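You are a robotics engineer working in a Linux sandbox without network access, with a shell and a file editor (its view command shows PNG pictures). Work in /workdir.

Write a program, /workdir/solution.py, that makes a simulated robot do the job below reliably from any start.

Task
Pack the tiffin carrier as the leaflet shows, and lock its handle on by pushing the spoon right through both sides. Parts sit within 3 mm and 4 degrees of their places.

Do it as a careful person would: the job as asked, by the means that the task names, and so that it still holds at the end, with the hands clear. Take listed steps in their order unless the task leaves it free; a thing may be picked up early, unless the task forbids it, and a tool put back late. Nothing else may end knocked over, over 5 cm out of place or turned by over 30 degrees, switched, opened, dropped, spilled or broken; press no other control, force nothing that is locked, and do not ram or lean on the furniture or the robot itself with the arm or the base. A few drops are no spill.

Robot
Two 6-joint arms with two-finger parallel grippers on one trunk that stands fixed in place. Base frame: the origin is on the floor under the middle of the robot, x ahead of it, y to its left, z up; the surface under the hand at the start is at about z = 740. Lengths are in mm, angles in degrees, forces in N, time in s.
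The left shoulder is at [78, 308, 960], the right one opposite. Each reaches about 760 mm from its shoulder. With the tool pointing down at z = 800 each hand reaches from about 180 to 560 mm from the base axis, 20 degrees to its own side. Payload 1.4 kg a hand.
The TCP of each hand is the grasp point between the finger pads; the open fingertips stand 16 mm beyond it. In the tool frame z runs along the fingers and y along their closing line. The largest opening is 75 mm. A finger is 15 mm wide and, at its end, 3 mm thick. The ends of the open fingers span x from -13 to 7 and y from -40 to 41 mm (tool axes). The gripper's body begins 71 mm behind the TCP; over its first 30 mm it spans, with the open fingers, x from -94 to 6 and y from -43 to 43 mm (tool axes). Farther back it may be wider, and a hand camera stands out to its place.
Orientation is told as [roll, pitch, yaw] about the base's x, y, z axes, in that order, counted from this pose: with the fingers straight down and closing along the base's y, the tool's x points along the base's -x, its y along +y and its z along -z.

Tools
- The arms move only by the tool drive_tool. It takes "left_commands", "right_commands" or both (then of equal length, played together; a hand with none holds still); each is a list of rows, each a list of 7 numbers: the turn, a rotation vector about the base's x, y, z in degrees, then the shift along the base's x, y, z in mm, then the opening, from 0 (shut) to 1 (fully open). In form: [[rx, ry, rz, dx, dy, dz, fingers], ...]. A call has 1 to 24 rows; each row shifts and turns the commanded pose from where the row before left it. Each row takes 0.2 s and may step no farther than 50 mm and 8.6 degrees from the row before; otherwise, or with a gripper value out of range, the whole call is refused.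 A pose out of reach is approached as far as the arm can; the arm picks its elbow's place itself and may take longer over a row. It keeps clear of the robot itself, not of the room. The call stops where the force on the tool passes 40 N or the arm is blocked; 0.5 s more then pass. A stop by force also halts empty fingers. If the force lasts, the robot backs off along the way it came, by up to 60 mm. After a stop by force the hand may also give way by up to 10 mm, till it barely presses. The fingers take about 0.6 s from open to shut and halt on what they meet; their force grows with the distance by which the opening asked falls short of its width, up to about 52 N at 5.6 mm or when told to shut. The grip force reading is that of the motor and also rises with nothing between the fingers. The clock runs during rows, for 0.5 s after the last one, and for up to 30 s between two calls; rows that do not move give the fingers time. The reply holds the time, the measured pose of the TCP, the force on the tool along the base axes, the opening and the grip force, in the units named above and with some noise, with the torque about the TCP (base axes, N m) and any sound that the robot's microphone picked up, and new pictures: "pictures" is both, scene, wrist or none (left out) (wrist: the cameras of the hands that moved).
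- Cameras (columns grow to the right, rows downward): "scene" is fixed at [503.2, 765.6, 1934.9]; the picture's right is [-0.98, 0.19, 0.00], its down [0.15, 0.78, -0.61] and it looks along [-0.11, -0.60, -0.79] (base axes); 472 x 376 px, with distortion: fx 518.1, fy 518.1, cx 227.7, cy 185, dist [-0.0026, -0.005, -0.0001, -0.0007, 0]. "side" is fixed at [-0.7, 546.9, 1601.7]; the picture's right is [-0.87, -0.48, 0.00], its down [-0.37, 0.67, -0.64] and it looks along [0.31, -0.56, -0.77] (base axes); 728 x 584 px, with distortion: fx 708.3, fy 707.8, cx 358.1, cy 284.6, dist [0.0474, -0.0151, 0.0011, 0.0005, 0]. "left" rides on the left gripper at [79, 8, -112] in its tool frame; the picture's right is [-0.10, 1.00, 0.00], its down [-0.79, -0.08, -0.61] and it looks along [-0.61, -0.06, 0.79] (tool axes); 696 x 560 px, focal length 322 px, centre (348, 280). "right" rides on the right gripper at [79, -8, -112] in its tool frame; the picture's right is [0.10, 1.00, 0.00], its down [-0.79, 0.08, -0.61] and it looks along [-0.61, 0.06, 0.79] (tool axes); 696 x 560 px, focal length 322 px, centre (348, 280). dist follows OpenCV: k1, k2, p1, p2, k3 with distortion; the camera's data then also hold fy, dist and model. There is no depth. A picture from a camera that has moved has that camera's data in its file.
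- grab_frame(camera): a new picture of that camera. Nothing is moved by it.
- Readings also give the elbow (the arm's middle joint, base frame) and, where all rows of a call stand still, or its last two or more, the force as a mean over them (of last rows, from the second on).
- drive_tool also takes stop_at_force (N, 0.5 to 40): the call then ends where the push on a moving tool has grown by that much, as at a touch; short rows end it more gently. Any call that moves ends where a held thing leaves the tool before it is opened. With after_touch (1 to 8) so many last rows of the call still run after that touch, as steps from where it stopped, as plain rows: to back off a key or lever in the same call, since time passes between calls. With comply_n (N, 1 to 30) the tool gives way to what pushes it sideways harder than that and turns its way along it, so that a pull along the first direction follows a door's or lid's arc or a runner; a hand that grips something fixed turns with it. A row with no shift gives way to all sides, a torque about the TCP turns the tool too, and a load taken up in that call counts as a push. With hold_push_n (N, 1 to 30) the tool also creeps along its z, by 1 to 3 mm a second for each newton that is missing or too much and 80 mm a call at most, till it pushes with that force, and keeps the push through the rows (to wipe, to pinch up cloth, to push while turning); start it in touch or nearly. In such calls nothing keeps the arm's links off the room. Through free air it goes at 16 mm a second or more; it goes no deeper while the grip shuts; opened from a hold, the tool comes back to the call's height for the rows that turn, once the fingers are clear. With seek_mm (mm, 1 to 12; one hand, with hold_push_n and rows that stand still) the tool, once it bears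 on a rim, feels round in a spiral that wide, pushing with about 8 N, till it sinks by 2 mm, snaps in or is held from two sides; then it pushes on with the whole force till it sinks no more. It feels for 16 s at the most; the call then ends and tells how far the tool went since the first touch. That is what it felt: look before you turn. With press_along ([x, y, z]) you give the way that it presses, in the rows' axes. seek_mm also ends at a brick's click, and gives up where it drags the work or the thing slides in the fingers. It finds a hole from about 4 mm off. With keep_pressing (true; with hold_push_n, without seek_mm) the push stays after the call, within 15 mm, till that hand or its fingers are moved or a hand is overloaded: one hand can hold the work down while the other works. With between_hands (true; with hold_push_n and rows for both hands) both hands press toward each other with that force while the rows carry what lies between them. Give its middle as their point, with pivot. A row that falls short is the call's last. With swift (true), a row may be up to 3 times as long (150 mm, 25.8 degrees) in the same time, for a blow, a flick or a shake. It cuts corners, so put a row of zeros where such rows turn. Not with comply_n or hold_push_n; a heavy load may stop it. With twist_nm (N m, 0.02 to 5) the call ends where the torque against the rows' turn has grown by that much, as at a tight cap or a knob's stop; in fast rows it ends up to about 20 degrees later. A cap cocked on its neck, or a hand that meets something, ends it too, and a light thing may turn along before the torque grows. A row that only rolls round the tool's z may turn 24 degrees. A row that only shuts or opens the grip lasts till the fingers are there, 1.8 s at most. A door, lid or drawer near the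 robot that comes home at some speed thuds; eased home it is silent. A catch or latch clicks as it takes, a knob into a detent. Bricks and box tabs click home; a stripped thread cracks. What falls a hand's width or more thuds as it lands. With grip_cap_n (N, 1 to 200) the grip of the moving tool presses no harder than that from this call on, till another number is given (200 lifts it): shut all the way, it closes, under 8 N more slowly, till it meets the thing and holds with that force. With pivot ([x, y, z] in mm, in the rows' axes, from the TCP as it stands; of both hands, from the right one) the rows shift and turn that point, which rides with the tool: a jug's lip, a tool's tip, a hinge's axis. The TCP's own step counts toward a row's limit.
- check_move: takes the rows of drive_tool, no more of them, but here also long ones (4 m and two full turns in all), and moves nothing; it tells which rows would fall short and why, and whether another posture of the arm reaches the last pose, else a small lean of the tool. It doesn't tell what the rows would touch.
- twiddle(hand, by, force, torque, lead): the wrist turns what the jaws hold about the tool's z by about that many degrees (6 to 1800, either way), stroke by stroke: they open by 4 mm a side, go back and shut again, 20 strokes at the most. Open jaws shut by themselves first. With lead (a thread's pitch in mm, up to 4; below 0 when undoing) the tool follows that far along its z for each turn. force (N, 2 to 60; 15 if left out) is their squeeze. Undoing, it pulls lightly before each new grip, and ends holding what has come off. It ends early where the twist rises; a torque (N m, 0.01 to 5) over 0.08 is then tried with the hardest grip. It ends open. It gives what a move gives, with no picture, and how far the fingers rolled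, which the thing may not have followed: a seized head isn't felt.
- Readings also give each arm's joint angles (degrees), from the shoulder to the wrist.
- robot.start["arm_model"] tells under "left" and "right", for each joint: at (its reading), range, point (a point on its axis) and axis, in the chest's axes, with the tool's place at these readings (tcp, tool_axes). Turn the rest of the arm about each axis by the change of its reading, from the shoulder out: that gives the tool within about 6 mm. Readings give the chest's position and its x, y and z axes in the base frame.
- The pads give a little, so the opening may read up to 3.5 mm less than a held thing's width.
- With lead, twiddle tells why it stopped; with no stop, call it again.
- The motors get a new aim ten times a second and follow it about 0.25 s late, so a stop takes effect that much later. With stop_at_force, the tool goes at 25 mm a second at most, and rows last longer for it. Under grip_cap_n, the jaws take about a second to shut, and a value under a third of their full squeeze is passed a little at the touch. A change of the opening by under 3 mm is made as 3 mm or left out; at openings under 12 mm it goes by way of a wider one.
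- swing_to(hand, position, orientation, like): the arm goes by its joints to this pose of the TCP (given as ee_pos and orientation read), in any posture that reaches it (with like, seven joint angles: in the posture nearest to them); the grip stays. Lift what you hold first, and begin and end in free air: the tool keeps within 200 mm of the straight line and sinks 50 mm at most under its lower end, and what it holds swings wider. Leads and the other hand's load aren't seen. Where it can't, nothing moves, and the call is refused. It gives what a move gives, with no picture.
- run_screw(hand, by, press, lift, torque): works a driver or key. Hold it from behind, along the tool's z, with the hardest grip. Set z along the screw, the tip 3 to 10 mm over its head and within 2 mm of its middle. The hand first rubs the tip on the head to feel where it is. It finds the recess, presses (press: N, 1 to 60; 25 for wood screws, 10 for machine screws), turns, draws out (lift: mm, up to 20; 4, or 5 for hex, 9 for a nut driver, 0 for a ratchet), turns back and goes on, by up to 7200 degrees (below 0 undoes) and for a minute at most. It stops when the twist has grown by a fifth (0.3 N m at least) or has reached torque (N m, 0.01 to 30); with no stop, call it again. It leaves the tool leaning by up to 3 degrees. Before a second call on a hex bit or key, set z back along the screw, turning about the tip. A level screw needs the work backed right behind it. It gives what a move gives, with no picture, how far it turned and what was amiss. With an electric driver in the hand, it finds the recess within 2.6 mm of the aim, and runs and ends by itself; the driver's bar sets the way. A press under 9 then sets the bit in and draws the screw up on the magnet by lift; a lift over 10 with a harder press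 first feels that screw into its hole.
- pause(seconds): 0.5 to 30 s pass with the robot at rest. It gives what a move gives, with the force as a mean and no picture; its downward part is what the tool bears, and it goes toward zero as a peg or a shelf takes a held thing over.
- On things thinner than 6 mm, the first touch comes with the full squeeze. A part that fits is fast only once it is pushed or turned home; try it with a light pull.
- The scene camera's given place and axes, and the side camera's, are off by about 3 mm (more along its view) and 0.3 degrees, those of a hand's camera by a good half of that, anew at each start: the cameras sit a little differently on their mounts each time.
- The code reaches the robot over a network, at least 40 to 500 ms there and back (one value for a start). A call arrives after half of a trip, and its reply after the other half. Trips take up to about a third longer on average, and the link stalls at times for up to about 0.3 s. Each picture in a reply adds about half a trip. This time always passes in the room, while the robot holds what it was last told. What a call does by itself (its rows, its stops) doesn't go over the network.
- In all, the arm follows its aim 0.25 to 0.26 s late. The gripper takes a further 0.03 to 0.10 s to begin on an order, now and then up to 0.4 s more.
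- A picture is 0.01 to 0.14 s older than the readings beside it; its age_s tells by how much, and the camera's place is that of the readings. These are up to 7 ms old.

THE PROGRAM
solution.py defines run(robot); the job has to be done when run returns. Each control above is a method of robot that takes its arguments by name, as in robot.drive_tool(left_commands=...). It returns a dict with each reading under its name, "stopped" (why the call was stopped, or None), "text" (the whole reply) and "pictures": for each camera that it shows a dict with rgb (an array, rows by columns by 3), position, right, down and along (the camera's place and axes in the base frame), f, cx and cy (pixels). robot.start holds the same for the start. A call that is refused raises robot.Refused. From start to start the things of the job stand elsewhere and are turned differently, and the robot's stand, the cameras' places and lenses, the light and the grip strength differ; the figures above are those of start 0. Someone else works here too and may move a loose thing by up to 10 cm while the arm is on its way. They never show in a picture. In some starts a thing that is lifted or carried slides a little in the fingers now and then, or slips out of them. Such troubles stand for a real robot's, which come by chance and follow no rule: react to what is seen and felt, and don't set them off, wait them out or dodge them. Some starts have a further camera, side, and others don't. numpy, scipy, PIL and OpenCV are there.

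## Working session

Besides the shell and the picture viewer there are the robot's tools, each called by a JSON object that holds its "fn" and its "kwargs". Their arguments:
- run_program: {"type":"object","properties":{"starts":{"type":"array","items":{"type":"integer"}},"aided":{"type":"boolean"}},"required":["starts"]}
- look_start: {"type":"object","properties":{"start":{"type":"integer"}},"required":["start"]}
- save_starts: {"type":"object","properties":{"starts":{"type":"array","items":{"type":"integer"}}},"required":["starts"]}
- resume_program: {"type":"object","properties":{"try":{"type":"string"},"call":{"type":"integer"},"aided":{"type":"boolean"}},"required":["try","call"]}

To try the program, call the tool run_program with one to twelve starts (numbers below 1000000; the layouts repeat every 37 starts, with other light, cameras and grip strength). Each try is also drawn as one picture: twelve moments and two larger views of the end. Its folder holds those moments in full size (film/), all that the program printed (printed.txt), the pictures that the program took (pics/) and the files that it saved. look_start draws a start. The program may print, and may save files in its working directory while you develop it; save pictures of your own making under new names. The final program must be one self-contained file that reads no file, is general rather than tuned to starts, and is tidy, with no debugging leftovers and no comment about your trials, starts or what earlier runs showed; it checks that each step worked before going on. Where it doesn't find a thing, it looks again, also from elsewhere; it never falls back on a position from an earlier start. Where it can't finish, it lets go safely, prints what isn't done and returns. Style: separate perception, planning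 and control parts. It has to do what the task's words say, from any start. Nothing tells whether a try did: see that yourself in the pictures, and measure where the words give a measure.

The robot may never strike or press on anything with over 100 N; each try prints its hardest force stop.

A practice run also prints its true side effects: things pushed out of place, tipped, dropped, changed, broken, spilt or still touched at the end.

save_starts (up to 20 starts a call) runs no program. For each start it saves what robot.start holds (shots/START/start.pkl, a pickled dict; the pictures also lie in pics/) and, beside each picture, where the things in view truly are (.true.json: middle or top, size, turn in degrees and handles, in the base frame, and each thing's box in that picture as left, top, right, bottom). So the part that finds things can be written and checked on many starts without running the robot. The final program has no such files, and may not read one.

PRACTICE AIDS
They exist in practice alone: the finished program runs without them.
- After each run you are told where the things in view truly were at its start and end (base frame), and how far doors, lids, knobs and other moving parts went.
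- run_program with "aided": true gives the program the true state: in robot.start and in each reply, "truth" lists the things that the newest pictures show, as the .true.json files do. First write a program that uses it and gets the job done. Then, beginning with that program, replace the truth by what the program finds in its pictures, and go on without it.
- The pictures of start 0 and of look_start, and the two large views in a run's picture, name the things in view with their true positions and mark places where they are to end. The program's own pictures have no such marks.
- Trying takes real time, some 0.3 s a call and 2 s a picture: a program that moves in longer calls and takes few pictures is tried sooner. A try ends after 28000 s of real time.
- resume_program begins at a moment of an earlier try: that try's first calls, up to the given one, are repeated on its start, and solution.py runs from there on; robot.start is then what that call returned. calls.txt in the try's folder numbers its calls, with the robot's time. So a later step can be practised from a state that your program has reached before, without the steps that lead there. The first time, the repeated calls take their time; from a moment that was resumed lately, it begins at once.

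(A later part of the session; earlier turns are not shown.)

```bash
cd /workdir && sed -n 1,530p src/40_vision.py
```

```text
# =============================================================================
# Perception: finding things in the hand cameras' pictures
# =============================================================================


# Bounds on log(red / green), log(blue / green) and log(green), counted from the table's colour.
COLOURS = {"table": ((-0.45, -0.1, -1.2), (0.13, 0.3, 0.6)),
           "yellow": ((0.3, -2.0, -1.2), (0.85, -0.55, 0.9)),
           "green": ((-0.25, -0.9, -1.4), (0.28, -0.11, 0.25)),
           "red": ((0.62, -0.55, -1.8), (2.0, 0.3, 0.1)),
           "wood": ((0.38, -0.52, -1.0), (0.7, -0.17, 0.4)),
           "steel": ((0.14, -0.13, -0.5), (0.4, 0.2, 2.0)),
           "black": ((0.08, -0.2, -3.0), (0.5, 0.25, -0.3))}
LANDMARKS = ["rice tin", "spinach tin", "bean tin", "lid"]
LIKELY, SURE = 0.3, 0.6
LEVEL = 0.02
# How far a thing may shift in the fingers unnoticed, as a twist of the tool.
SLIDE = np.array([2 * DEG, 6 * DEG, 3 * DEG, 3, 0.2, 3])
# Under these merits, a held thing is also sought sunk by so many mm or swung by so many degrees.
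MISHAPS = [(0.75, 0, 0), (0.6, 8, 0), (0.55, 16, 0),
           (0.3, 0, -18), (0.3, 0, 18), (0.3, 0, -36), (0.3, 0, 36)]
KEPT_PICTURES = 7
TABLE_SIZE = (625, 750)
GRID_STEP = 3
TABLE_GRID = np.moveaxis(np.mgrid[120:900:GRID_STEP, -660:460:GRID_STEP, 0:1], 0, -1)[:, :, 0]
TABLE_GRID = TABLE_GRID + UP * TABLE_TOP
TABLE_MIDDLE = TABLE_GRID[50:160:3, 90:290:3]


def sample(image, pixels):
    pixels = pixels.astype(np.float32)
    return cv2.remap(image, pixels[..., 0], pixels[..., 1], cv2.INTER_LINEAR,
                     borderMode=cv2.BORDER_REPLICATE)


def common_shade(shades, shade):
    """The middle of the cluster of shades whose hue is like that of the given one."""
    for _ in range(3):
        like = shades[abs(shades - shade)[:, :2].max(axis=1) < 0.08]
        shade = np.median(like, axis=0) if len(like) > 30 else shade
    return shade


class Picture:
    """One picture of a hand camera, with a mask of where its own gripper is not."""

    def __init__(self, arm, data, screens):
        self.arm, self.camera, self.screens = arm, arm.camera, screens
        self.rgb = np.asarray(data["rgb"])
        self.focal, self.centre = data["f"], np.array([data["cx"], data["cy"]]) - 0.5
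        self.tones = cv2.GaussianBlur(np.sqrt(self.rgb.astype(np.float32) / 255), (0, 0), 0.7)
        free = np.ones(self.rgb.shape[:2], np.uint8)
        for solid in finger_solids(round(arm.opening)) + HAND_SOLIDS[:1]:
            pixels = self.project(apply(inverse(self.camera.local), solid.corners))
            cv2.fillConvexPoly(free, cv2.convexHull(pixels.astype(np.int32)), 0)
        free[[0, -1]] = free[:, [0, -1]] = 0
        self.free = cv2.erode(free, np.ones((11, 11), np.uint8))

    def project(self, points):
        """The pixels of points that are given in the camera's axes."""
        return points[..., :2] / np.maximum(points[..., 2:], 1.0) * self.focal + self.centre

    def values(self, image, points):
        """What an image holds where these points (base frame) show."""
        pixels = self.project(apply(inverse(self.camera.place), points))
        pixels = np.rint(pixels.clip(0, np.array(self.free.shape[::-1]) - 1)).astype(int)
        return image[pixels[..., 1], pixels[..., 0]]

    def shows(self, points):
        return self.values(self.free, points) > 0

    def colours(self):
        """A mask for each colour; the table's own colour makes up for the light.

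        A camera's first picture, a wide view, tells how the table looks to that camera.
        """
        smooth = cv2.GaussianBlur(self.rgb, (0, 0), 1.0)
        red, green, blue = cv2.split(np.log(smooth + np.float32(8)))
        shades = cv2.merge([red - green, blue - green, green])
        seen = self.values(shades, TABLE_MIDDLE)[self.shows(TABLE_MIDDLE)]
        if self.arm.table_shade is None:
            self.arm.table_shade = common_shade(seen, np.median(seen, axis=0))
        table = common_shade(seen, self.arm.table_shade)
        masks = {name: cv2.inRange(shades, table + low, table + high) > 0
                 for name, (low, high) in COLOURS.items()}
        return {**masks, **{"no " + name: ~mask for name, mask in masks.items()}}

    def outline_pixels(self, place, samples):
        """The pixels and normals of outline samples, for a place in the camera's axes."""
        pixels = self.project(apply(place, samples[:, :3]))
        ahead = self.project(apply(place, samples[:, :3] + samples[:, 3:6])) - pixels
        return pixels, unit(ahead[:, ::-1] * [1, -1])

    def outline_strength(self, place, samples):
        """How strong the edges are close to an outline at that place (base frame)."""
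        pixels, normals = self.outline_pixels(inverse(self.camera.place) @ place, samples)
        strengths = self.edge_strengths(pixels, normals, np.arange(-2.0, 3), samples[:, 6])
        shown = self.shows(apply(place, samples[:, :3]))
        return np.mean((np.minimum(strengths.max(axis=1), 0.1) - 0.03) * shown)

    def pixel_slopes(self, place, points, normals):
        """How far a twist of a thing at that place moves its points along these normals."""
        seen = apply(place, points)
        depth = seen[:, 2:]
        along = np.c_[normals, -(normals * seen[:, :2] / depth).sum(axis=1)] * self.focal / depth
        along = along @ place[:3, :3]
        return np.c_[np.cross(points, along), along]

    def edge_strengths(self, pixels, normals, offsets, ridges):
        """How well a step in colour, or a bright ridge, shows across each outline sample."""
        normals = normals[:, None]
        places = pixels[:, None] + offsets[:, None] * normals
        along = normals[..., ::-1] * [1.2, -1.2]

        def tones(shift):
            return sum(sample(self.tones, places + shift * normals + k * along)
                       for k in (-1, 0, 1)) / 3

        steps = np.linalg.norm(tones(0.8) - tones(-0.8), axis=-1)
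        if not ridges.any():
            return steps
        width = (ridges / 2 + 1.2)[:, None, None]
        middle, inside, outside = (tones(shift).min(axis=-1) for shift in (0, width, -width))
        crests = middle - (inside + outside) / 2 - 0.2 * abs(inside - outside)
        return np.where(ridges[:, None] > 0, 1.5 * np.maximum(crests, 0), steps)


class OutlineMatch:
    """The outline of a thing, laid on the edges of a picture near where it is expected."""

    STEP = 0.25
    # The strength at which an edge is half trusted, from dull to crisp surroundings.
    EDGES = (0.025, 0.05)

    def __init__(self, picture, thing, samples, random):
        self.picture, self.thing, self.points = picture, thing, samples[:, :3]
        place, jacobian = thing.seen_from(picture.camera)
        pixels, self.normals = picture.outline_pixels(place, samples)
        self.scales = picture.focal / apply(place, self.points)[:, 2]
        values, vectors = np.linalg.eigh(jacobian @ thing.belief.covariance @ jacobian.T)
        modes = (picture.pixel_slopes(place, self.points, self.normals)
                 @ (vectors * np.sqrt(np.maximum(values, 0))))
        self.doubt = np.linalg.norm(modes, axis=1).max()
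        reach = min(3 * self.doubt + 3, 45)
        offsets = np.arange(-reach, reach, self.STEP)
        strengths = picture.edge_strengths(pixels, self.normals, offsets,
                                           samples[:, 6] * self.scales)
        self.edge = np.clip(0.4 * np.median(strengths.max(axis=1)), *self.EDGES)
        shifts = self.search(modes, offsets, strengths, random)
        found, self.trust = self.nearest_edges(shifts, offsets, strengths)
        self.targets = pixels + found[:, None] * self.normals
        # Glints shift the edges, so an outline tells little of its distance and tilt.
        middle = self.points.mean(axis=0)
        size = np.linalg.norm(self.points.std(axis=0))
        ray = np.r_[0, 0, 0, middle - inverse(place)[:3, 3]] / size
        twists = np.c_[ray, adjoint(pose(middle)) * np.repeat([0.5 / size, 0.15], 3)]
        self.common_noise = twists @ twists.T

    def search(self, modes, offsets, strengths, random):
        """The shifts of the samples under the likeliest motion, found from coarse to fine."""
        merits = (strengths ** 2 / (strengths ** 2 + 2 * self.edge ** 2)).astype(np.float32)
        merits *= strengths >= cv2.dilate(strengths, np.ones((1, 7)))
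        rows = np.arange(len(modes))
        mean, scatter = np.zeros(6), 1.3 * np.eye(6)
        for blur in np.geomspace(max(self.doubt / 3, 0.8), 0.6, 4 + int(min(self.doubt, 6))):
            smooth = cv2.GaussianBlur(merits, (0, 1), blur / self.STEP) * 2.5 * blur / self.STEP
            tries = mean + random.standard_normal((500, 6)) @ scatter
            columns = np.rint((tries @ modes.T - offsets[0]) / self.STEP).astype(int)
            scores = (np.minimum(smooth, 1)[rows, columns.clip(0, len(offsets) - 1)].mean(axis=1)
                      - 0.006 * (tries ** 2).sum(axis=1))
            best = tries[np.argsort(scores)[-25:]]
            mean = best[-12:].mean(axis=0)
            scatter = np.linalg.cholesky(1.3 * np.cov(best.T) + 1e-6 * np.eye(6)).T
        return modes @ mean

    def nearest_edges(self, shifts, offsets, strengths):
        peaks = strengths * (strengths >= cv2.dilate(strengths, np.ones((1, 7))))
        trust = peaks ** 2 / (peaks ** 2 + self.edge ** 2)
        nearness = np.exp(-0.5 * ((offsets - shifts[:, None]) / 1.3) ** 2)
        columns = (trust * nearness).argmax(axis=1)
        return offsets[columns], trust[np.arange(len(columns)), columns]

    def measure(self):
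        place, jacobian = self.thing.seen_from(self.picture.camera)
        pixels = self.picture.project(apply(place, self.points))
        slopes = self.picture.pixel_slopes(place, self.points, self.normals)
        # A round outline tells nothing of how the thing is turned about its axis.
        slopes[:, 2] *= self.thing.shape.symmetry > 0
        misses = ((self.targets - pixels) * self.normals).sum(axis=1)
        noise = np.hypot(0.4, 0.25 * self.scales)
        # Neighbouring samples share their errors, so many count for little more than a few.
        weights = self.trust / (noise ** 2 + misses ** 2) / (1 + self.trust.sum() / 40)
        return misses, weights, slopes, jacobian

    def support(self):
        """The share of the outline that lies on edges, apart from the common noise."""
        misses, weights, slopes, _ = self.measure()
        pull = self.common_noise @ slopes.T * weights
        misses -= slopes @ np.linalg.solve(np.eye(6) + pull @ slopes, pull @ misses)
        return np.mean(self.trust * np.exp(-0.5 * (misses / np.hypot(0.6, 0.4 * self.scales)) ** 2))


def colour_map(pictures, colour, height):
    """Over the table's grid, the share of the pictures that show a colour at that height."""
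    plane, hits, views = TABLE_GRID + UP * height, 0.1, 0.3
    for picture in pictures:
        seen = picture.values(picture.free * (1 + picture.colours[colour]), plane)
        hits, views = hits + (seen == 2), views + (seen > 0)
    return (hits / views).astype(np.float32)


def likely_places(pictures, lie, rise, allowed, count):
    """The poses at which a thing's colours match best, if it lies like this, that much higher."""
    patches, yaws = lie.patches, range(0, lie.turns or 1, 4)
    middle = apply(lie.place, patches[0][1][:, :3]).mean(axis=0)
    lie = shifted(lie.place, (-middle[0], -middle[1], rise))
    scores = np.tile(allowed.astype(np.float32), (len(yaws), 1, 1))
    _, rows, columns = scores.shape
    for colour, points in patches:
        points = apply(lie, points[:, :3])
        heights = np.rint(points[:, 2])
        hits = {height: np.pad(colour_map(pictures, colour, height), 80) for height in set(heights)}
        for score, yaw in zip(scores, yaws):
            steps = np.rint(apply(yawed(yaw), points) / GRID_STEP).astype(int) + 80
            score *= sum(hits[height][i:i + rows, j:j + columns]
                         for (i, j, _), height in zip(steps, heights)) / len(steps)
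    scores = gaussian_filter(scores, 0.8, mode=("wrap", "nearest", "nearest"), truncate=2)
    places, best = [], scores.max()
    while len(places) < count and scores.max() > max(0.3 ** len(patches), best / 2):
        turn, i, j = np.unravel_index(scores.argmax(), scores.shape)
        places.append(pose(TABLE_GRID[i, j], UP * yaws[turn]) @ lie)
        scores[:, max(i - 13, 0):i + 14, max(j - 13, 0):j + 14] = 0
    return places


class Scene:
    """What is known of the arms, the table and the things, and how pictures add to it."""

    def __init__(self, start):
        self.belief, self.random = Belief(), np.random.default_rng(0)
        self.arms = {side: Arm(self.belief, side, start) for side in ("left", "right")}
        self.things = {name: Thing(self.belief, name) for name in SHAPES}
        # Of the frame's two like ends, the one towards the right shoulder counts as +x.
        self.things["frame"].local = yawed(-120)
        self.viewpoints = itertools.cycle(
            [Body(self.belief, np.eye(4), np.zeros(6)) for _ in range(KEPT_PICTURES)])
        self.table = np.array([TABLE_GRID[0, 0, :2], TABLE_GRID[-1, -1, :2]])

    def saved(self):
        return self.belief.saved(), [(thing.found, thing.missing) for thing in self.things.values()]

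    def restore(self, saved):
        self.belief.restore(saved[0])
        for thing, flags in zip(self.things.values(), saved[1]):
            thing.found, thing.missing = flags

    def stack(self, base=None):
        """A thing, by default the frame, and all that is packed into it, from the bottom up."""
        base = base or self.things["frame"]
        return [base] + sorted((thing for thing in self.things.values() if thing.parent is base),
                               key=lambda part: part.local[2, 3])

    def top_of(self, thing):
        """The highest large part that has been packed into a thing, or else the thing itself."""
        return [thing, *(part for part in self.stack(thing) if part.shape.radius > 25)][-1]

    def gripped(self, thing, arm, grip):
        """Notes that the fingers have shut on a thing, and so have centred it between them."""
        point = thing.shape.patches[0][1].mean(axis=0) if thing.shape.symmetry == 0 else grip[:3, 3]

        def measure():
            place, jacobian = thing.seen_from(arm)
            miss = apply(inverse(grip), point) - apply(place, point)
            slopes = np.r_[np.cross(point, place[1, :3]), place[1, :3]]
            return miss[1:2], np.array([0.4 ** -2]), slopes[None], jacobian

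        thing.attach(arm)
        thing.doubt([1.2 * DEG, 1.2 * DEG, 2 * DEG, 1, 3, 0.3],
                    about=pose(arm.place[:3, 3], UP * yaw_of(arm.place)))
        self.belief.update(measure)

    def dropped(self, thing):
        """Notes that a thing has left the fingers; till it is found, it counts as lying below."""
        thing.restart(pose((*thing.place[:2, 3], TABLE_TOP), UP * yaw_of(thing.place)),
                      spread(LEVEL, 15, 10, 0.2))
        thing.missing = True

    def settled(self, thing, height=0.0):
        """Notes that a thing stands level, at that height over the table."""
        def measure():
            place, jacobian = thing.locate()
            misses = np.array([-place[2, 1], place[2, 0], TABLE_TOP + height - place[2, 3]])
            return (misses, spread(LEVEL, 0, 0, 0.2)[[0, 1, 5]] ** -2, np.eye(6)[[0, 1, 5]],
                    adjoint(inverse(place)) @ jacobian)

        self.belief.update(measure)

    def picture(self, side, data):
        self.arms[side].stands_at(camera_pose(data) @ inverse(self.arms[side].mount))
        screens = [(arm.place, finger_solids(round(arm.opening)) + HAND_SOLIDS + CAMERA_SOLIDS, 3)
                   for arm in self.arms.values() if arm.side != side]
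        return Picture(self.arms[side], data, screens)

    def keep(self, picture):
        """Leaves the picture's viewpoint in the filter, for use after the arm has moved on."""
        viewpoint = next(self.viewpoints)
        viewpoint.restart(np.eye(4), np.zeros(6), picture.camera)
        viewpoint.attach(None)
        picture.camera = viewpoint

    def visible(self, picture, points, owner):
        """Which of these points (base frame) of a thing the picture shows."""
        shown, eye = picture.shows(points), picture.camera.place[:3, 3]
        shown[shown] = self.unhidden(eye, points[shown], owner, picture.screens)
        return shown

    def unhidden(self, eye, points, owner, screens=()):
        """Which of these points of a thing no thing or further screen hides from the eye."""
        shown = np.ones(len(points), bool)
        things = [(thing.place, thing.shape.solids, -0.5 if thing is owner else 0.5)
                  for thing in self.things.values() if thing.found or thing is owner]
        for place, solids, margin in [*things, *screens, (np.eye(4), TRUNK_SOLIDS, 5)]:
            to_local = inverse(place)
            local_eye, local = apply(to_local, eye), apply(to_local, points)
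            for solid in solids:
                if shown.any():
                    shown[shown] = ~solid.hides(local_eye, local[shown], margin)
        return shown

    def shown_outline(self, picture, parts):
        """The outline samples of these parts that a picture shows, in the axes of the first."""
        outlines = [moved(part.shape.outline, part.place) for part in parts]
        shown = [outline[self.visible(picture, outline[:, :3], part)]
                 for outline, part in zip(outlines, parts)]
        return moved(np.vstack(shown), inverse(parts[0].place))

    def fit(self, picture, thing, *riders):
        """Corrects the estimate by a thing's outline; gives its support, or None if unseen.

        With its riders' outlines too, the fit is a rough one that leaves doubt for those to come.
        """
        for attempt in range(3):
            samples = self.shown_outline(picture, [thing, *riders])
            if len(samples) < 18:
                return None
            before = self.belief.covariance
            match = OutlineMatch(picture, thing, samples, self.random)
            self.belief.update(match.measure, match.common_noise)
            done = match.doubt < 3 or attempt == 2
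            if riders or not done:
                kept = min(2.5 / match.doubt, 1) ** 2
                self.belief.covariance += (before - self.belief.covariance) * kept
            if done:
                return match.support()

    def colour_match(self, picture, thing):
        """How well a thing's main colour shows where it is thought to be; None if it is hidden."""
        colour, points = thing.shape.patches[0]
        points = apply(thing.place, points)
        shown = self.visible(picture, points, thing)
        if shown.mean() <= 0.3:
            return None
        return picture.values(picture.colours[colour], points[shown]).mean()

    def lacks_colour(self, picture, thing):
        share = self.colour_match(picture, thing)
        return share is not None and share < 0.2

    def shows_colour(self, pictures, thing):
        return any((self.colour_match(picture, thing) or 0) > 0.2 for picture in pictures)

    def track(self, picture, thing, *riders):
        """Looks for a thing where it is thought to be; gives the match's merit, if it shows."""
        start = self.belief.saved()
        merit = self.fit(picture, thing, *riders)
        if merit is not None and not (thing.parent or riders):
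            colours = self.colour_match(picture, thing)
            merit *= 0.9 if colours is None else min(1, 0.7 + 0.6 * colours)
        if (merit or 0) < LIKELY:
            self.belief.restore(start)
        return merit

    def suppose_moved(self, thing, sink, swing):
        if thing.holder:
            tool = self.arms[thing.holder].place
            motion = pose(UP * 8 - sink * tool[2, :3], (0, swing, 0)) @ pose(UP * -8)
            thing.local = motion @ thing.local
            thing.doubt(SLIDE, about=tool)
        else:
            thing.doubt(spread(0, 5, 6, 0), about=pose(thing.place[:3, 3]))

    def follow(self, picture, thing):
        """Tracks a thing and what is in it; it may have been pushed, or moved in the fingers."""
        start, parts = self.belief.saved(), self.stack(thing)
        merit = self.track(picture, *parts)
        for poor, sink, swing in MISHAPS if thing.holder else MISHAPS[:1]:
            if merit is not None and merit < poor:
                best, count = self.belief.saved(), len(self.shown_outline(picture, parts))
                self.belief.restore(start)
                self.suppose_moved(thing, sink, swing)
                if_moved = self.track(picture, *parts) or 0
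                if if_moved > max(merit, LIKELY) + 1.3 / math.sqrt(count + 1) and not thing.floats:
                    merit = if_moved
                else:
                    self.belief.restore(best)
        return {part.name: self.track(picture, part) if parts[1:] else merit for part in parts}

    def observe(self, picture):
        """Tracks all known things: the round ones first, and of them the nearest."""
        eye, merits = picture.camera.place[:3, 3], {}
        known = [thing for thing in self.things.values()
                 if thing.found and not isinstance(thing.parent, Thing)]
        for thing in sorted(known, key=lambda thing: (self.top_of(thing).shape.symmetry,
                                                      math.dist(thing.place[:3, 3], eye))):
            merits.update(self.follow(picture, thing))
            top = self.top_of(thing)
            merit = max(merits[part.name] or 0 for part in (thing, top))
            if merit >= SURE or thing.holder:
                thing.missing = False
            elif 0 < merit < LIKELY and self.lacks_colour(picture, top):
                thing.missing = True
        return merits

    def sight(self, picture, thing, place):
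        """Corrects the estimate so that the thing shows about where that place does now."""
        key = np.tile(thing.shape.patches[0][1].mean(axis=0), (2, 1))
        target = picture.project(apply(inverse(picture.camera.place) @ place, key[0]))

        def measure():
            seen, jacobian = thing.seen_from(picture.camera)
            noise = np.hypot(2, 3 * picture.focal / seen[2, 3])
            return (target - picture.project(apply(seen, key[0])), np.full(2, noise ** -2),
                    picture.pixel_slopes(seen, key, np.eye(2)), jacobian)

        self.belief.update(measure)

    def home_in(self, picture, thing, place):
        """Sights a thing where its outline fits near a guess, lest the guess skew the estimate."""
        start = self.belief.saved()
        self.sight(picture, thing, place)
        self.fit(picture, thing)
        seen = thing.seen_from(picture.camera)[0]
        self.belief.restore(start)
        self.sight(picture, thing, picture.camera.place @ seen)

    def over_table(self, spots):
        return ((spots > self.table[0] - 10) & (spots < self.table[1] + 10)).all(axis=-1)

    def chances(self, thing):
        """Over the table's grid, how likely a thing is to be there, and to stand there free."""
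        spots = TABLE_GRID[..., :2]
        chances = self.over_table(spots) * 1.0
        if thing.found:
            chances /= 1 + (np.linalg.norm(spots - thing.place[:2, 3], axis=-1) / 250) ** 2
        leaflet = self.things["leaflet"]
        if leaflet.found:
            chances *= LEAFLET.solids[0].distance(apply(inverse(leaflet.place), TABLE_GRID)) > 10
        free = chances.copy()
        for other in self.things.values():
            if not (other.missing or other is thing or other.parent):
                free *= (np.linalg.norm(spots - other.place[:2, 3], axis=-1)
                         > other.shape.radius + thing.shape.radius - 15)
        return chances, free

    def guesses(self, pictures, thing, anyhow):
        """Likely poses of a thing's top part, each with how far it may be tilted and raised."""
        top, (anywhere, free) = self.top_of(thing), self.chances(thing)
        usual, rise = top.shape.lie, (top.place - thing.place)[2, 3]
        guesses = [(place, LEVEL) for place in likely_places(pictures, usual, rise, free, 4)]
        if anyhow and thing.shape is not FRAME:
            fallen = FALLEN_LIES.get(thing.shape, [])
            guesses += [(place, 2.5) for lie in fallen
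                        for place in likely_places(pictures, lie, 0, free, 3)]
            guesses += [(place @ pose(turn=lean), 7)
                        for lie in [usual, *fallen[:1]] for rise in (12, 35)
                        for place in likely_places(pictures, lie, rise, anywhere, 2)
                        for lean in ring(14, 0, count=5)[:, :3]]
        return [(place, sway) for place, sway in guesses if self.over_table(place[:2, 3])]

    def search(self, pictures, thing, anyhow=False):
        """Looks for a thing all over the table; gives the weight of evidence found.

        With anyhow, it may also have fallen over or have come to rest on something else.
        """
        start, best, evidence = self.belief.saved(), None, 0.15
        top, last = self.top_of(thing), thing.place
        rise = top.place[2, 3] - last[2, 3]
        for place, sway in self.guesses(pictures, thing, anyhow):
            points = apply(place, top.shape.patches[0][1])
            views = sorted(pictures, reverse=True, key=lambda picture: (
                picture.shows(points).mean() ** 2
                / math.dist(picture.camera.place[:3, 3], points[0])))
            if thing.missing:
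                thing.restart(shifted(place, -rise * UP), np.zeros(6))
                thing.doubt(spread(sway, 3, 60, sway + 0.2), about=pose(thing.place[:3, 3]))
            self.home_in(views[0], top, place)
            if thing.shape is FRAME:
                self.fit(views[0], top)
                self.turn_uprights(views, thing, yaw_of(last))
            merits = [self.track(picture, part) for picture in views for part in {top: 0, thing: 0}]
            total = sum(merit - LIKELY - sway / 80 for merit in merits if merit is not None)
            if total > evidence and self.shows_colour(views, top):
                best, evidence = self.belief.saved(), total
            self.belief.restore(start)
        if not best:
            return 0
        self.belief.restore(best)
        thing.found, thing.missing = True, False
        return evidence

    @staticmethod
    def turn_uprights(pictures, frame, last_yaw):
        """Turns the frame about its round base till its uprights lie on edges."""
        places = [pose(frame.place[:3, 3], UP * (last_yaw + turn)) for turn in range(-90, 90, 2)]
        frame.restart(max(places, key=lambda place: sum(
            picture.outline_strength(place, mirrored(UPRIGHT, 0)) for picture in pictures)),
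            spread(LEVEL, 3, 3, 0.2))

    def seek_landmark(self, picture, thing):
        """Searches a single picture, which is only trusted if it shows most of the thing."""
        start = self.saved()
        evidence = self.search([picture], thing)
        if picture.shows(apply(thing.place, thing.shape.outline[:, :3])).mean() > 0.7:
            return evidence
        self.restore(start)
        return 0

    def take_bearings(self, picture):
```

{"fn": "run_program", "kwargs": {"starts": [175,176,177,178,179,180,181,182,183,184,185,186]}}

```text
start 175: the program ran to its end; ended at 2435 s after 995 calls; force stops 0; side effects: none; picture: runs/034_start175/film.png
truly, at the start (base frame, mm): tiffin frame middle [418.0, -100.0, 846.0], turned -93.0 degrees; rice tin middle [287.0, 131.0, 762.0], turned 74.0 degrees; spinach tin middle [253.0, -217.0, 762.0], turned -87.0 degrees; bean tin middle [466.0, 54.0, 762.0], turned 20.0 degrees; empty tin middle [401.0, -275.0, 762.0], turned -85.0 degrees; curd cup middle [240.0, -352.0, 753.0], turned 68.0 degrees; pickle cup middle [539.0, -362.0, 753.0], turned -96.0 degrees; tiffin lid middle [207.0, -35.0, 753.0], turned 118.0 degrees; tiffin handle middle [500.0, 166.0, 774.0], turned -173.0 degrees; locking spoon middle [536.0, -229.0, 760.0], turned -89.0 degrees; spoon rest middle [536.0, -217.0, 750.0], turned -89.0 degrees; tiffin leaflet middle [681.0, -115.0, 873.0], turned -91.0 degrees
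truly, at the end (base frame, mm): tiffin frame middle [418.0, -96.0, 846.0], turned -94.0 degrees; rice tin middle [418.0, -95.0, 770.0], turned 99.0 degrees; spinach tin middle [417.0, -95.0, 809.0], turned 90.0 degrees; bean tin middle [417.0, -95.0, 848.0], turned 14.0 degrees; empty tin middle [417.0, -95.0, 887.0], turned -62.0 degrees; curd cup middle [419.0, -72.0, 885.0], turned 30.0 degrees; pickle cup middle [417.0, -119.0, 885.0], turned 100.0 degrees; tiffin lid middle [418.0, -96.0, 917.0], turned -99.0 degrees; tiffin handle middle [418.0, -95.0, 954.0], turned 86.0 degrees; locking spoon middle [416.0, -112.0, 931.0], turned -94.0 degrees; spoon rest middle [536.0, -217.0, 750.0], turned -89.0 degrees
Trying again: the right hand stopped short.
Trying again: the right hand stopped short.
The carrier is packed and its handle is locked on.

start 176: the program ran to its end; ended at 942 s after 460 calls; force stops 0; side effects: none; picture: runs/034_start176/film.png
truly, at the start (base frame, mm): tiffin frame middle [518.0, -86.0, 846.0], turned -97.0 degrees; rice tin middle [366.0, 195.0, 762.0], turned -4.0 degrees; spinach tin middle [345.0, -252.0, 762.0], turned -124.0 degrees; bean tin middle [547.0, 89.0, 762.0], turned 26.0 degrees; empty tin middle [520.0, -256.0, 762.0], turned -87.0 degrees; curd cup middle [387.0, -400.0, 753.0], turned 131.0 degrees; pickle cup middle [511.0, -376.0, 753.0], turned -16.0 degrees; tiffin lid middle [355.0, -75.0, 753.0], turned -127.0 degrees; tiffin handle middle [522.0, 230.0, 774.0], turned 149.0 degrees; locking spoon middle [623.0, -124.0, 760.0], turned -92.0 degrees; spoon rest middle [623.0, -112.0, 750.0], turned -92.0 degrees
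truly, at the end (base frame, mm): tiffin frame middle [428.0, -130.0, 846.0], turned -134.0 degrees; rice tin middle [429.0, -131.0, 770.0], turned -48.0 degrees; spinach tin middle [429.0, -131.0, 809.0], turned -148.0 degrees; bean tin middle [429.0, -130.0, 848.0], turned -12.0 degrees; empty tin middle [428.0, -130.0, 887.0], turned -39.0 degrees; curd cup middle [445.0, -114.0, 885.0], turned -101.0 degrees; pickle cup middle [412.0, -148.0, 885.0], turned 31.0 degrees; tiffin lid middle [428.0, -130.0, 917.0], turned -130.0 degrees; tiffin handle middle [430.0, -130.0, 954.0], turned -134.0 degrees; locking spoon middle [418.0, -143.0, 931.0], turned -134.0 degrees
The carrier is packed and its handle is locked on.

start 177: the program ran to its end; ended at 912 s after 495 calls; force stops 0; side effects: none; picture: runs/034_start177/film.png
truly, at the start (base frame, mm): tiffin frame middle [403.0, -79.0, 846.0], turned -95.0 degrees; rice tin middle [270.0, 147.0, 762.0], turned -103.0 degrees; spinach tin middle [264.0, -260.0, 762.0], turned 37.0 degrees; bean tin middle [421.0, 140.0, 762.0], turned -116.0 degrees; empty tin middle [421.0, -238.0, 762.0], turned -97.0 degrees; curd cup middle [472.0, -382.0, 753.0], turned -65.0 degrees; pickle cup middle [306.0, -417.0, 753.0], turned -178.0 degrees; tiffin lid middle [227.0, -19.0, 753.0], turned -83.0 degrees; tiffin handle middle [588.0, 186.0, 774.0], turned 7.0 degrees; locking spoon middle [521.0, -132.0, 760.0], turned -89.0 degrees; spoon rest middle [521.0, -120.0, 750.0], turned -89.0 degrees; tiffin leaflet middle [660.0, -126.0, 873.0], turned -89.0 degrees
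truly, at the end (base frame, mm): tiffin frame middle [404.0, -76.0, 846.0], turned -125.0 degrees; rice tin middle [405.0, -77.0, 770.0], turned -109.0 degrees; spinach tin middle [405.0, -76.0, 809.0], turned 172.0 degrees; bean tin middle [405.0, -77.0, 848.0], turned -142.0 degrees; empty tin middle [405.0, -77.0, 887.0], turned -117.0 degrees; pickle cup middle [391.0, -97.0, 885.0], turned -43.0 degrees; tiffin lid middle [405.0, -76.0, 917.0], turned 26.0 degrees; tiffin handle middle [405.0, -76.0, 954.0], turned 55.0 degrees; locking spoon middle [395.0, -91.0, 931.0], turned -124.0 degrees; spoon rest middle [521.0, -120.0, 750.0], turned -89.0 degrees
The carrier is packed and its handle is locked on.

start 178: the program ran to its end; ended at 1113 s after 508 calls; force stops 0; side effects: none; picture: runs/034_start178/film.png
truly, at the start (base frame, mm): tiffin frame middle [405.0, -101.0, 846.0], turned -88.0 degrees; rice tin middle [279.0, 155.0, 762.0], turned -157.0 degrees; spinach tin middle [240.0, -212.0, 762.0], turned 127.0 degrees; bean tin middle [442.0, 63.0, 762.0], turned -81.0 degrees; empty tin middle [341.0, -426.0, 762.0], turned 167.0 degrees; curd cup middle [397.0, -216.0, 753.0], turned -123.0 degrees; pickle cup middle [223.0, -395.0, 753.0], turned 72.0 degrees; tiffin lid middle [260.0, -18.0, 753.0], turned 103.0 degrees; tiffin handle middle [584.0, 149.0, 774.0], turned 102.0 degrees; locking spoon middle [517.0, -239.0, 760.0], turned -86.0 degrees; spoon rest middle [516.0, -227.0, 750.0], turned -86.0 degrees; tiffin leaflet middle [664.0, -157.0, 873.0], turned -92.0 degrees
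truly, at the end (base frame, mm): tiffin frame middle [406.0, -99.0, 846.0], turned -88.0 degrees; rice tin middle [407.0, -99.0, 770.0], turned -118.0 degrees; spinach tin middle [406.0, -99.0, 809.0], turned -72.0 degrees; bean tin middle [406.0, -100.0, 848.0], turned -99.0 degrees; empty tin middle [406.0, -99.0, 887.0], turned -47.0 degrees; curd cup middle [405.0, -76.0, 885.0], turned -102.0 degrees; pickle cup middle [408.0, -123.0, 885.0], turned 164.0 degrees; tiffin lid middle [406.0, -99.0, 917.0], turned 19.0 degrees; tiffin handle middle [406.0, -98.0, 954.0], turned 93.0 degrees; locking spoon middle [407.0, -118.0, 931.0], turned -87.0 degrees; spoon rest middle [516.0, -227.0, 750.0], turned -86.0 degrees
The carrier is packed and its handle is locked on.

start 179: the program ran to its end; ended at 1209 s after 493 calls; force stops 0; side effects: tf curd on the floor; picture: runs/034_start179/film.png
truly, at the start (base frame, mm): tiffin frame middle [460.0, -122.0, 846.0], turned -73.0 degrees; rice tin middle [292.0, 62.0, 762.0], turned -78.0 degrees; spinach tin middle [317.0, -285.0, 762.0], turned -107.0 degrees; bean tin middle [455.0, 40.0, 762.0], turned 102.0 degrees; empty tin middle [474.0, -331.0, 762.0], turned -93.0 degrees; curd cup middle [326.0, -447.0, 753.0], turned 30.0 degrees; pickle cup middle [466.0, -474.0, 753.0], turned 162.0 degrees; tiffin lid middle [312.0, -130.0, 753.0], turned -88.0 degrees; tiffin handle middle [718.0, 96.0, 774.0], turned 134.0 degrees; locking spoon middle [572.0, -249.0, 760.0], turned -87.0 degrees; spoon rest middle [571.0, -236.0, 750.0], turned -87.0 degrees
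truly, at the end (base frame, mm): tiffin frame middle [453.0, -183.0, 846.0], turned -131.0 degrees; rice tin middle [454.0, -183.0, 770.0], turned -93.0 degrees; spinach tin middle [453.0, -183.0, 809.0], turned -126.0 degrees; bean tin middle [454.0, -183.0, 848.0], turned 45.0 degrees; empty tin middle [454.0, -184.0, 887.0], turned -50.0 degrees; curd cup middle [-1063.0, -529.0, 13.0], turned 122.0 degrees; pickle cup middle [438.0, -201.0, 885.0], turned -173.0 degrees; tiffin lid middle [312.0, -130.0, 753.0], turned -88.0 degrees; tiffin handle middle [718.0, 96.0, 774.0], turned 134.0 degrees; locking spoon middle [572.0, -249.0, 760.0], turned -87.0 degrees; spoon rest middle [571.0, -236.0, 750.0], turned -87.0 degrees
Trying again: the frame is not where it was.
Trying again: the pickle cup is not where it was.
Trying again: the right hand lost its hold.
Trying again: the curd cup is nowhere to be seen.
Trying again: the curd cup is nowhere to be seen.
Trying again: the curd cup is nowhere to be seen.
Trying again: the curd cup is nowhere to be seen.
Trying again: the curd cup is nowhere to be seen.
Trying again: the curd cup is nowhere to be seen.
Trying again: the curd cup is nowhere to be seen.
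Trying again: the curd cup is nowhere to be seen.
Trying again: the curd cup is nowhere to be seen.
Stopped: the curd cup would not go into its place. Not done: curd cup, lid, handle, spoon.

start 180: the program ran to its end; ended at 914 s after 453 calls; force stops 0; side effects: none; picture: runs/034_start180/film.png
truly, at the start (base frame, mm): tiffin frame middle [420.0, -167.0, 846.0], turned 86.0 degrees; rice tin middle [282.0, 155.0, 762.0], turned -142.0 degrees; spinach tin middle [258.0, -252.0, 762.0], turned 166.0 degrees; bean tin middle [447.0, 24.0, 762.0], turned -87.0 degrees; empty tin middle [533.0, -406.0, 762.0], turned 107.0 degrees; curd cup middle [405.0, -300.0, 753.0], turned -13.0 degrees; pickle cup middle [232.0, -128.0, 753.0], turned 72.0 degrees; tiffin lid middle [294.0, -12.0, 753.0], turned -56.0 degrees; tiffin handle middle [506.0, 163.0, 774.0], turned 159.0 degrees; locking spoon middle [522.0, -211.0, 760.0], turned -87.0 degrees; spoon rest middle [522.0, -199.0, 750.0], turned -87.0 degrees; tiffin leaflet middle [666.0, -103.0, 873.0], turned -90.0 degrees
truly, at the end (base frame, mm): tiffin frame middle [418.0, -164.0, 846.0], turned 49.0 degrees; rice tin middle [419.0, -165.0, 770.0], turned -146.0 degrees; spinach tin middle [420.0, -165.0, 809.0], turned 143.0 degrees; bean tin middle [419.0, -164.0, 848.0], turned -95.0 degrees; empty tin middle [418.0, -164.0, 887.0], turned 152.0 degrees; pickle cup middle [402.0, -181.0, 885.0], turned 91.0 degrees; tiffin lid middle [417.0, -163.0, 917.0], turned -103.0 degrees; tiffin handle middle [419.0, -164.0, 954.0], turned -131.0 degrees; locking spoon middle [407.0, -177.0, 931.0], turned -131.0 degrees; spoon rest middle [522.0, -199.0, 750.0], turned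 -87.0 degrees
Trying again: the empty tin is not where it was.
The carrier is packed and its handle is locked on.

start 181: the program ran to its end; ended at 1068 s after 441 calls; force stops 0; side effects: none; picture: runs/034_start181/film.png
truly, at the start (base frame, mm): tiffin frame middle [476.0, -126.0, 846.0], turned -93.0 degrees; rice tin middle [358.0, 109.0, 762.0], turned -77.0 degrees; spinach tin middle [312.0, -326.0, 762.0], turned 101.0 degrees; bean tin middle [683.0, 86.0, 762.0], turned 119.0 degrees; empty tin middle [466.0, -367.0, 762.0], turned 115.0 degrees; curd cup middle [358.0, -165.0, 753.0], turned -46.0 degrees; pickle cup middle [338.0, -474.0, 753.0], turned 68.0 degrees; tiffin lid middle [322.0, -39.0, 753.0], turned 167.0 degrees; tiffin handle middle [534.0, 128.0, 774.0], turned -106.0 degrees; locking spoon middle [575.0, -224.0, 760.0], turned -91.0 degrees; spoon rest middle [575.0, -212.0, 750.0], turned -91.0 degrees
truly, at the end (base frame, mm): tiffin frame middle [476.0, -215.0, 846.0], turned -140.0 degrees; rice tin middle [477.0, -215.0, 770.0], turned -22.0 degrees; spinach tin middle [477.0, -215.0, 809.0], turned -115.0 degrees; bean tin middle [477.0, -215.0, 848.0], turned 105.0 degrees; empty tin middle [476.0, -215.0, 887.0], turned 165.0 degrees; curd cup middle [493.0, -200.0, 885.0], turned 33.0 degrees; pickle cup middle [457.0, -232.0, 885.0], turned -156.0 degrees; tiffin lid middle [476.0, -215.0, 917.0], turned 122.0 degrees; tiffin handle middle [477.0, -215.0, 954.0], turned -140.0 degrees; locking spoon middle [464.0, -226.0, 931.0], turned -140.0 degrees; spoon rest middle [575.0, -212.0, 750.0], turned -91.0 degrees
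The carrier is packed and its handle is locked on.

start 182: the program ran to its end; ended at 1472 s after 678 calls; force stops 0; side effects: none; picture: runs/034_start182/film.png
truly, at the start (base frame, mm): tiffin frame middle [394.0, -3.0, 846.0], turned 162.0 degrees; rice tin middle [280.0, 223.0, 762.0], turned -115.0 degrees; spinach tin middle [316.0, -175.0, 762.0], turned -58.0 degrees; bean tin middle [489.0, 158.0, 762.0], turned -93.0 degrees; empty tin middle [490.0, -302.0, 762.0], turned -9.0 degrees; curd cup middle [194.0, -266.0, 753.0], turned 12.0 degrees; pickle cup middle [382.0, -294.0, 753.0], turned -6.0 degrees; tiffin lid middle [243.0, 21.0, 753.0], turned 10.0 degrees; tiffin handle middle [433.0, 286.0, 774.0], turned -1.0 degrees; locking spoon middle [522.0, -131.0, 760.0], turned -89.0 degrees; spoon rest middle [522.0, -119.0, 750.0], turned -89.0 degrees; tiffin leaflet middle [664.0, -22.0, 873.0], turned -90.0 degrees
truly, at the end (base frame, mm): tiffin frame middle [379.0, -33.0, 846.0], turned -117.0 degrees; rice tin middle [380.0, -33.0, 770.0], turned -173.0 degrees; spinach tin middle [379.0, -33.0, 809.0], turned -90.0 degrees; bean tin middle [380.0, -34.0, 848.0], turned -142.0 degrees; empty tin middle [380.0, -33.0, 887.0], turned 30.0 degrees; curd cup middle [391.0, -11.0, 885.0], turned -35.0 degrees; pickle cup middle [367.0, -53.0, 885.0], turned 58.0 degrees; tiffin lid middle [380.0, -32.0, 917.0], turned -32.0 degrees; tiffin handle middle [380.0, -33.0, 954.0], turned 63.0 degrees; locking spoon middle [373.0, -48.0, 931.0], turned -117.0 degrees; spoon rest middle [522.0, -119.0, 750.0], turned -90.0 degrees
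Trying again: the spoon sticks in the slot.
The carrier is packed and its handle is locked on.

start 183: the program ran to its end; ended at 1098 s after 499 calls; force stops 0; side effects: none; picture: runs/034_start183/film.png
truly, at the start (base frame, mm): tiffin frame middle [455.0, -2.0, 846.0], turned -100.0 degrees; rice tin middle [348.0, 209.0, 762.0], turned -128.0 degrees; spinach tin middle [315.0, -135.0, 762.0], turned -90.0 degrees; bean tin middle [515.0, 184.0, 762.0], turned 96.0 degrees; empty tin middle [460.0, -156.0, 762.0], turned 119.0 degrees; curd cup middle [337.0, -264.0, 753.0], turned -176.0 degrees; pickle cup middle [455.0, -304.0, 753.0], turned 119.0 degrees; tiffin lid middle [300.0, 20.0, 753.0], turned 165.0 degrees; tiffin handle middle [567.0, 288.0, 774.0], turned -2.0 degrees; locking spoon middle [587.0, -111.0, 760.0], turned -91.0 degrees; spoon rest middle [588.0, -99.0, 750.0], turned -91.0 degrees
truly, at the end (base frame, mm): tiffin frame middle [422.0, -32.0, 846.0], turned -117.0 degrees; rice tin middle [423.0, -31.0, 770.0], turned 96.0 degrees; spinach tin middle [422.0, -32.0, 809.0], turned -81.0 degrees; bean tin middle [422.0, -33.0, 848.0], turned 55.0 degrees; empty tin middle [423.0, -32.0, 887.0], turned 153.0 degrees; curd cup middle [431.0, -11.0, 885.0], turned -51.0 degrees; pickle cup middle [411.0, -53.0, 885.0], turned -177.0 degrees; tiffin lid middle [423.0, -31.0, 917.0], turned 134.0 degrees; tiffin handle middle [423.0, -31.0, 954.0], turned 63.0 degrees; locking spoon middle [414.0, -46.0, 931.0], turned -116.0 degrees
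The carrier is packed and its handle is locked on.

start 184: the program ran to its end; ended at 1033 s after 457 calls; force stops 0; side effects: none; picture: runs/034_start184/film.png
truly, at the start (base frame, mm): tiffin frame middle [453.0, -67.0, 846.0], turned 6.0 degrees; rice tin middle [389.0, 252.0, 762.0], turned 56.0 degrees; spinach tin middle [296.0, -69.0, 762.0], turned 125.0 degrees; bean tin middle [494.0, 95.0, 762.0], turned 2.0 degrees; empty tin middle [402.0, -250.0, 762.0], turned -68.0 degrees; curd cup middle [271.0, -224.0, 753.0], turned -133.0 degrees; pickle cup middle [280.0, -308.0, 753.0], turned 54.0 degrees; tiffin lid middle [293.0, 100.0, 753.0], turned -85.0 degrees; tiffin handle middle [662.0, 221.0, 774.0], turned -156.0 degrees; locking spoon middle [552.0, -176.0, 760.0], turned -92.0 degrees; spoon rest middle [553.0, -164.0, 750.0], turned -92.0 degrees; tiffin leaflet middle [711.0, -100.0, 873.0], turned -90.0 degrees
truly, at the end (base frame, mm): tiffin frame middle [454.0, -66.0, 846.0], turned 5.0 degrees; rice tin middle [455.0, -66.0, 770.0], turned 83.0 degrees; spinach tin middle [455.0, -67.0, 809.0], turned -10.0 degrees; bean tin middle [455.0, -66.0, 848.0], turned 3.0 degrees; empty tin middle [455.0, -65.0, 887.0], turned -88.0 degrees; curd cup middle [478.0, -65.0, 885.0], turned 141.0 degrees; pickle cup middle [431.0, -68.0, 885.0], turned 141.0 degrees; tiffin lid middle [454.0, -65.0, 917.0], turned -125.0 degrees; tiffin handle middle [455.0, -66.0, 954.0], turned -175.0 degrees; locking spoon middle [438.0, -68.0, 931.0], turned -175.0 degrees; spoon rest middle [553.0, -164.0, 750.0], turned -92.0 degrees
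The carrier is packed and its handle is locked on.

start 185: the program ran to its end; ended at 1455 s after 649 calls; force stops 0; side effects: none; picture: runs/034_start185/film.png
truly, at the start (base frame, mm): tiffin frame middle [461.0, -24.0, 846.0], turned -72.0 degrees; rice tin middle [339.0, 236.0, 762.0], turned 9.0 degrees; spinach tin middle [288.0, -172.0, 762.0], turned -125.0 degrees; bean tin middle [493.0, 150.0, 762.0], turned -170.0 degrees; empty tin middle [447.0, -229.0, 762.0], turned -160.0 degrees; curd cup middle [474.0, -352.0, 753.0], turned -3.0 degrees; pickle cup middle [400.0, -355.0, 753.0], turned 122.0 degrees; tiffin lid middle [307.0, 43.0, 753.0], turned 166.0 degrees; tiffin handle middle [521.0, 250.0, 774.0], turned 178.0 degrees; locking spoon middle [570.0, -127.0, 760.0], turned -90.0 degrees; spoon rest middle [570.0, -115.0, 750.0], turned -90.0 degrees; tiffin leaflet middle [709.0, -32.0, 873.0], turned -91.0 degrees
truly, at the end (base frame, mm): tiffin frame middle [401.0, -53.0, 846.0], turned -124.0 degrees; rice tin middle [401.0, -52.0, 770.0], turned -162.0 degrees; spinach tin middle [401.0, -53.0, 809.0], turned -134.0 degrees; bean tin middle [401.0, -52.0, 848.0], turned 141.0 degrees; empty tin middle [401.0, -52.0, 887.0], turned -119.0 degrees; pickle cup middle [388.0, -72.0, 885.0], turned 139.0 degrees; tiffin lid middle [400.0, -52.0, 917.0], turned 146.0 degrees; tiffin handle middle [401.0, -52.0, 954.0], turned -124.0 degrees; locking spoon middle [392.0, -67.0, 931.0], turned -124.0 degrees; spoon rest middle [570.0, -115.0, 750.0], turned -90.0 degrees
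Trying again: the left hand lost its hold.
Trying again: the right hand lost its hold.
Trying again: the right hand lost its hold.
Trying again: the right hand lost its hold.
The carrier is packed and its handle is locked on.

start 186: the program ran to its end; ended at 996 s after 505 calls; force stops 0; side effects: none; picture: runs/034_start186/film.png
truly, at the start (base frame, mm): tiffin frame middle [448.0, -23.0, 846.0], turned -83.0 degrees; rice tin middle [329.0, 270.0, 762.0], turned 15.0 degrees; spinach tin middle [304.0, -93.0, 762.0], turned -104.0 degrees; bean tin middle [477.0, 145.0, 762.0], turned 9.0 degrees; empty tin middle [345.0, -234.0, 762.0], turned -87.0 degrees; curd cup middle [287.0, -335.0, 753.0], turned -58.0 degrees; pickle cup middle [444.0, -374.0, 753.0], turned 57.0 degrees; tiffin lid middle [302.0, 107.0, 753.0], turned -105.0 degrees; tiffin handle middle [568.0, 269.0, 774.0], turned 172.0 degrees; locking spoon middle [517.0, -200.0, 760.0], turned -119.0 degrees; spoon rest middle [523.0, -189.0, 750.0], turned -119.0 degrees
truly, at the end (base frame, mm): tiffin frame middle [433.0, -83.0, 846.0], turned -132.0 degrees; rice tin middle [434.0, -83.0, 770.0], turned -162.0 degrees; spinach tin middle [433.0, -82.0, 809.0], turned -116.0 degrees; bean tin middle [432.0, -82.0, 848.0], turned -39.0 degrees; empty tin middle [433.0, -83.0, 887.0], turned -93.0 degrees; curd cup middle [449.0, -65.0, 885.0], turned 71.0 degrees; pickle cup middle [417.0, -101.0, 885.0], turned -24.0 degrees; tiffin lid middle [434.0, -83.0, 917.0], turned -136.0 degrees; tiffin handle middle [434.0, -82.0, 954.0], turned -132.0 degrees; locking spoon middle [422.0, -95.0, 931.0], turned -131.0 degrees; spoon rest middle [523.0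, -189.0, 750.0], turned -119.0 degrees
The carrier is packed and its handle is locked on.
```

View /workdir/runs/034_start179/film.png

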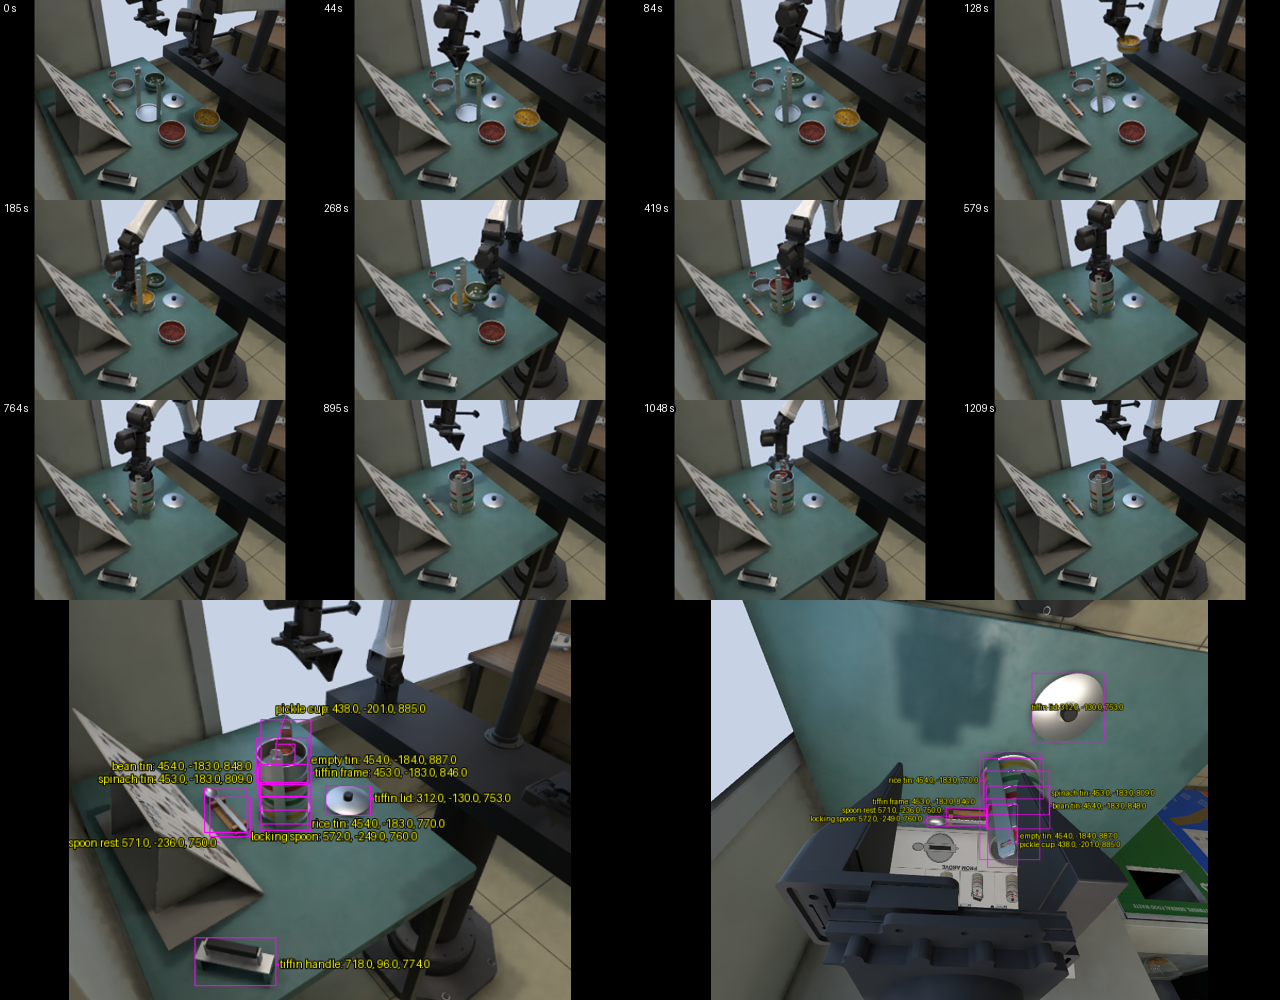

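```bash
cd /workdir && ls runs/034_start179 runs/034_start179/film && ls runs/034_start179/pics | wc -l && grep -n -i "left the tool\|thud" runs/034_start179/calls.txt | cut -c1-600; head -c 1200 runs/034_start179/calls.txt
```

```text
runs/034_start179:
calls.txt
film
film.png
pics
printed.txt
solution.py

runs/034_start179/film:
00_0s.png
01_44s.png
02_84s.png
03_128s.png
04_185s.png
05_268s.png
06_419s.png
07_579s.png
08_764s.png
09_895s.png
10_1048s.png
11_1209s.png
352
1 3.2 s drive_tool
2 4.8 s drive_tool
3 5.2 s grab_frame
4 9.4 s drive_tool
5 9.8 s grab_frame
6 14.9 s drive_tool
7 15.2 s grab_frame
8 18.6 s drive_tool
9 21.3 s drive_tool
10 21.7 s grab_frame
11 24.4 s drive_tool
12 24.9 s grab_frame
13 28.3 s drive_tool
14 28.7 s grab_frame
15 32.3 s drive_tool
16 38.1 s drive_tool
17 41.2 s drive_tool
18 41.6 s grab_frame
19 43.7 s drive_tool
20 44.1 s grab_frame
21 46.2 s drive_tool
22 46.6 s grab_frame
23 50.6 s drive_tool
24 54.4 s drive_tool
25 58.3 s drive_tool
26 59.7 s drive_tool
27 61.5 s drive_tool
28 61.9 s grab_frame
29 65.6 s drive_tool
30 66.0 s grab_frame
31 71.0 s drive_tool
32 72.7 s drive_tool
33 73.1 s grab_frame
34 79.0 s drive_tool
35 79.4 s grab_frame
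36 81.7 s drive_tool
37 84.2 s drive_tool
38 84.7 s grab_frame
39 87.4 s drive_tool
40 91.2 s drive_tool
41 91.6 s grab_frame
42 93.7 s drive_tool
43 94.1 s grab_frame
44 98.6 s drive_tool
45 100.3 s drive_tool
46 100.7 s grab_frame
47 104.8 s drive_tool
48 108.5 s drive_tool
49 112.2 s drive_tool
50 116.2 s drive_tool
51 117.7 s drive_tool
52 119.5 s drive_tool
53 119.9 s grab_frame
54 123.7 s drive_tool
55 124.1 s grab_frame
56 128.3 s drive_tool
57 128.7 s grab_frame
58 1
```

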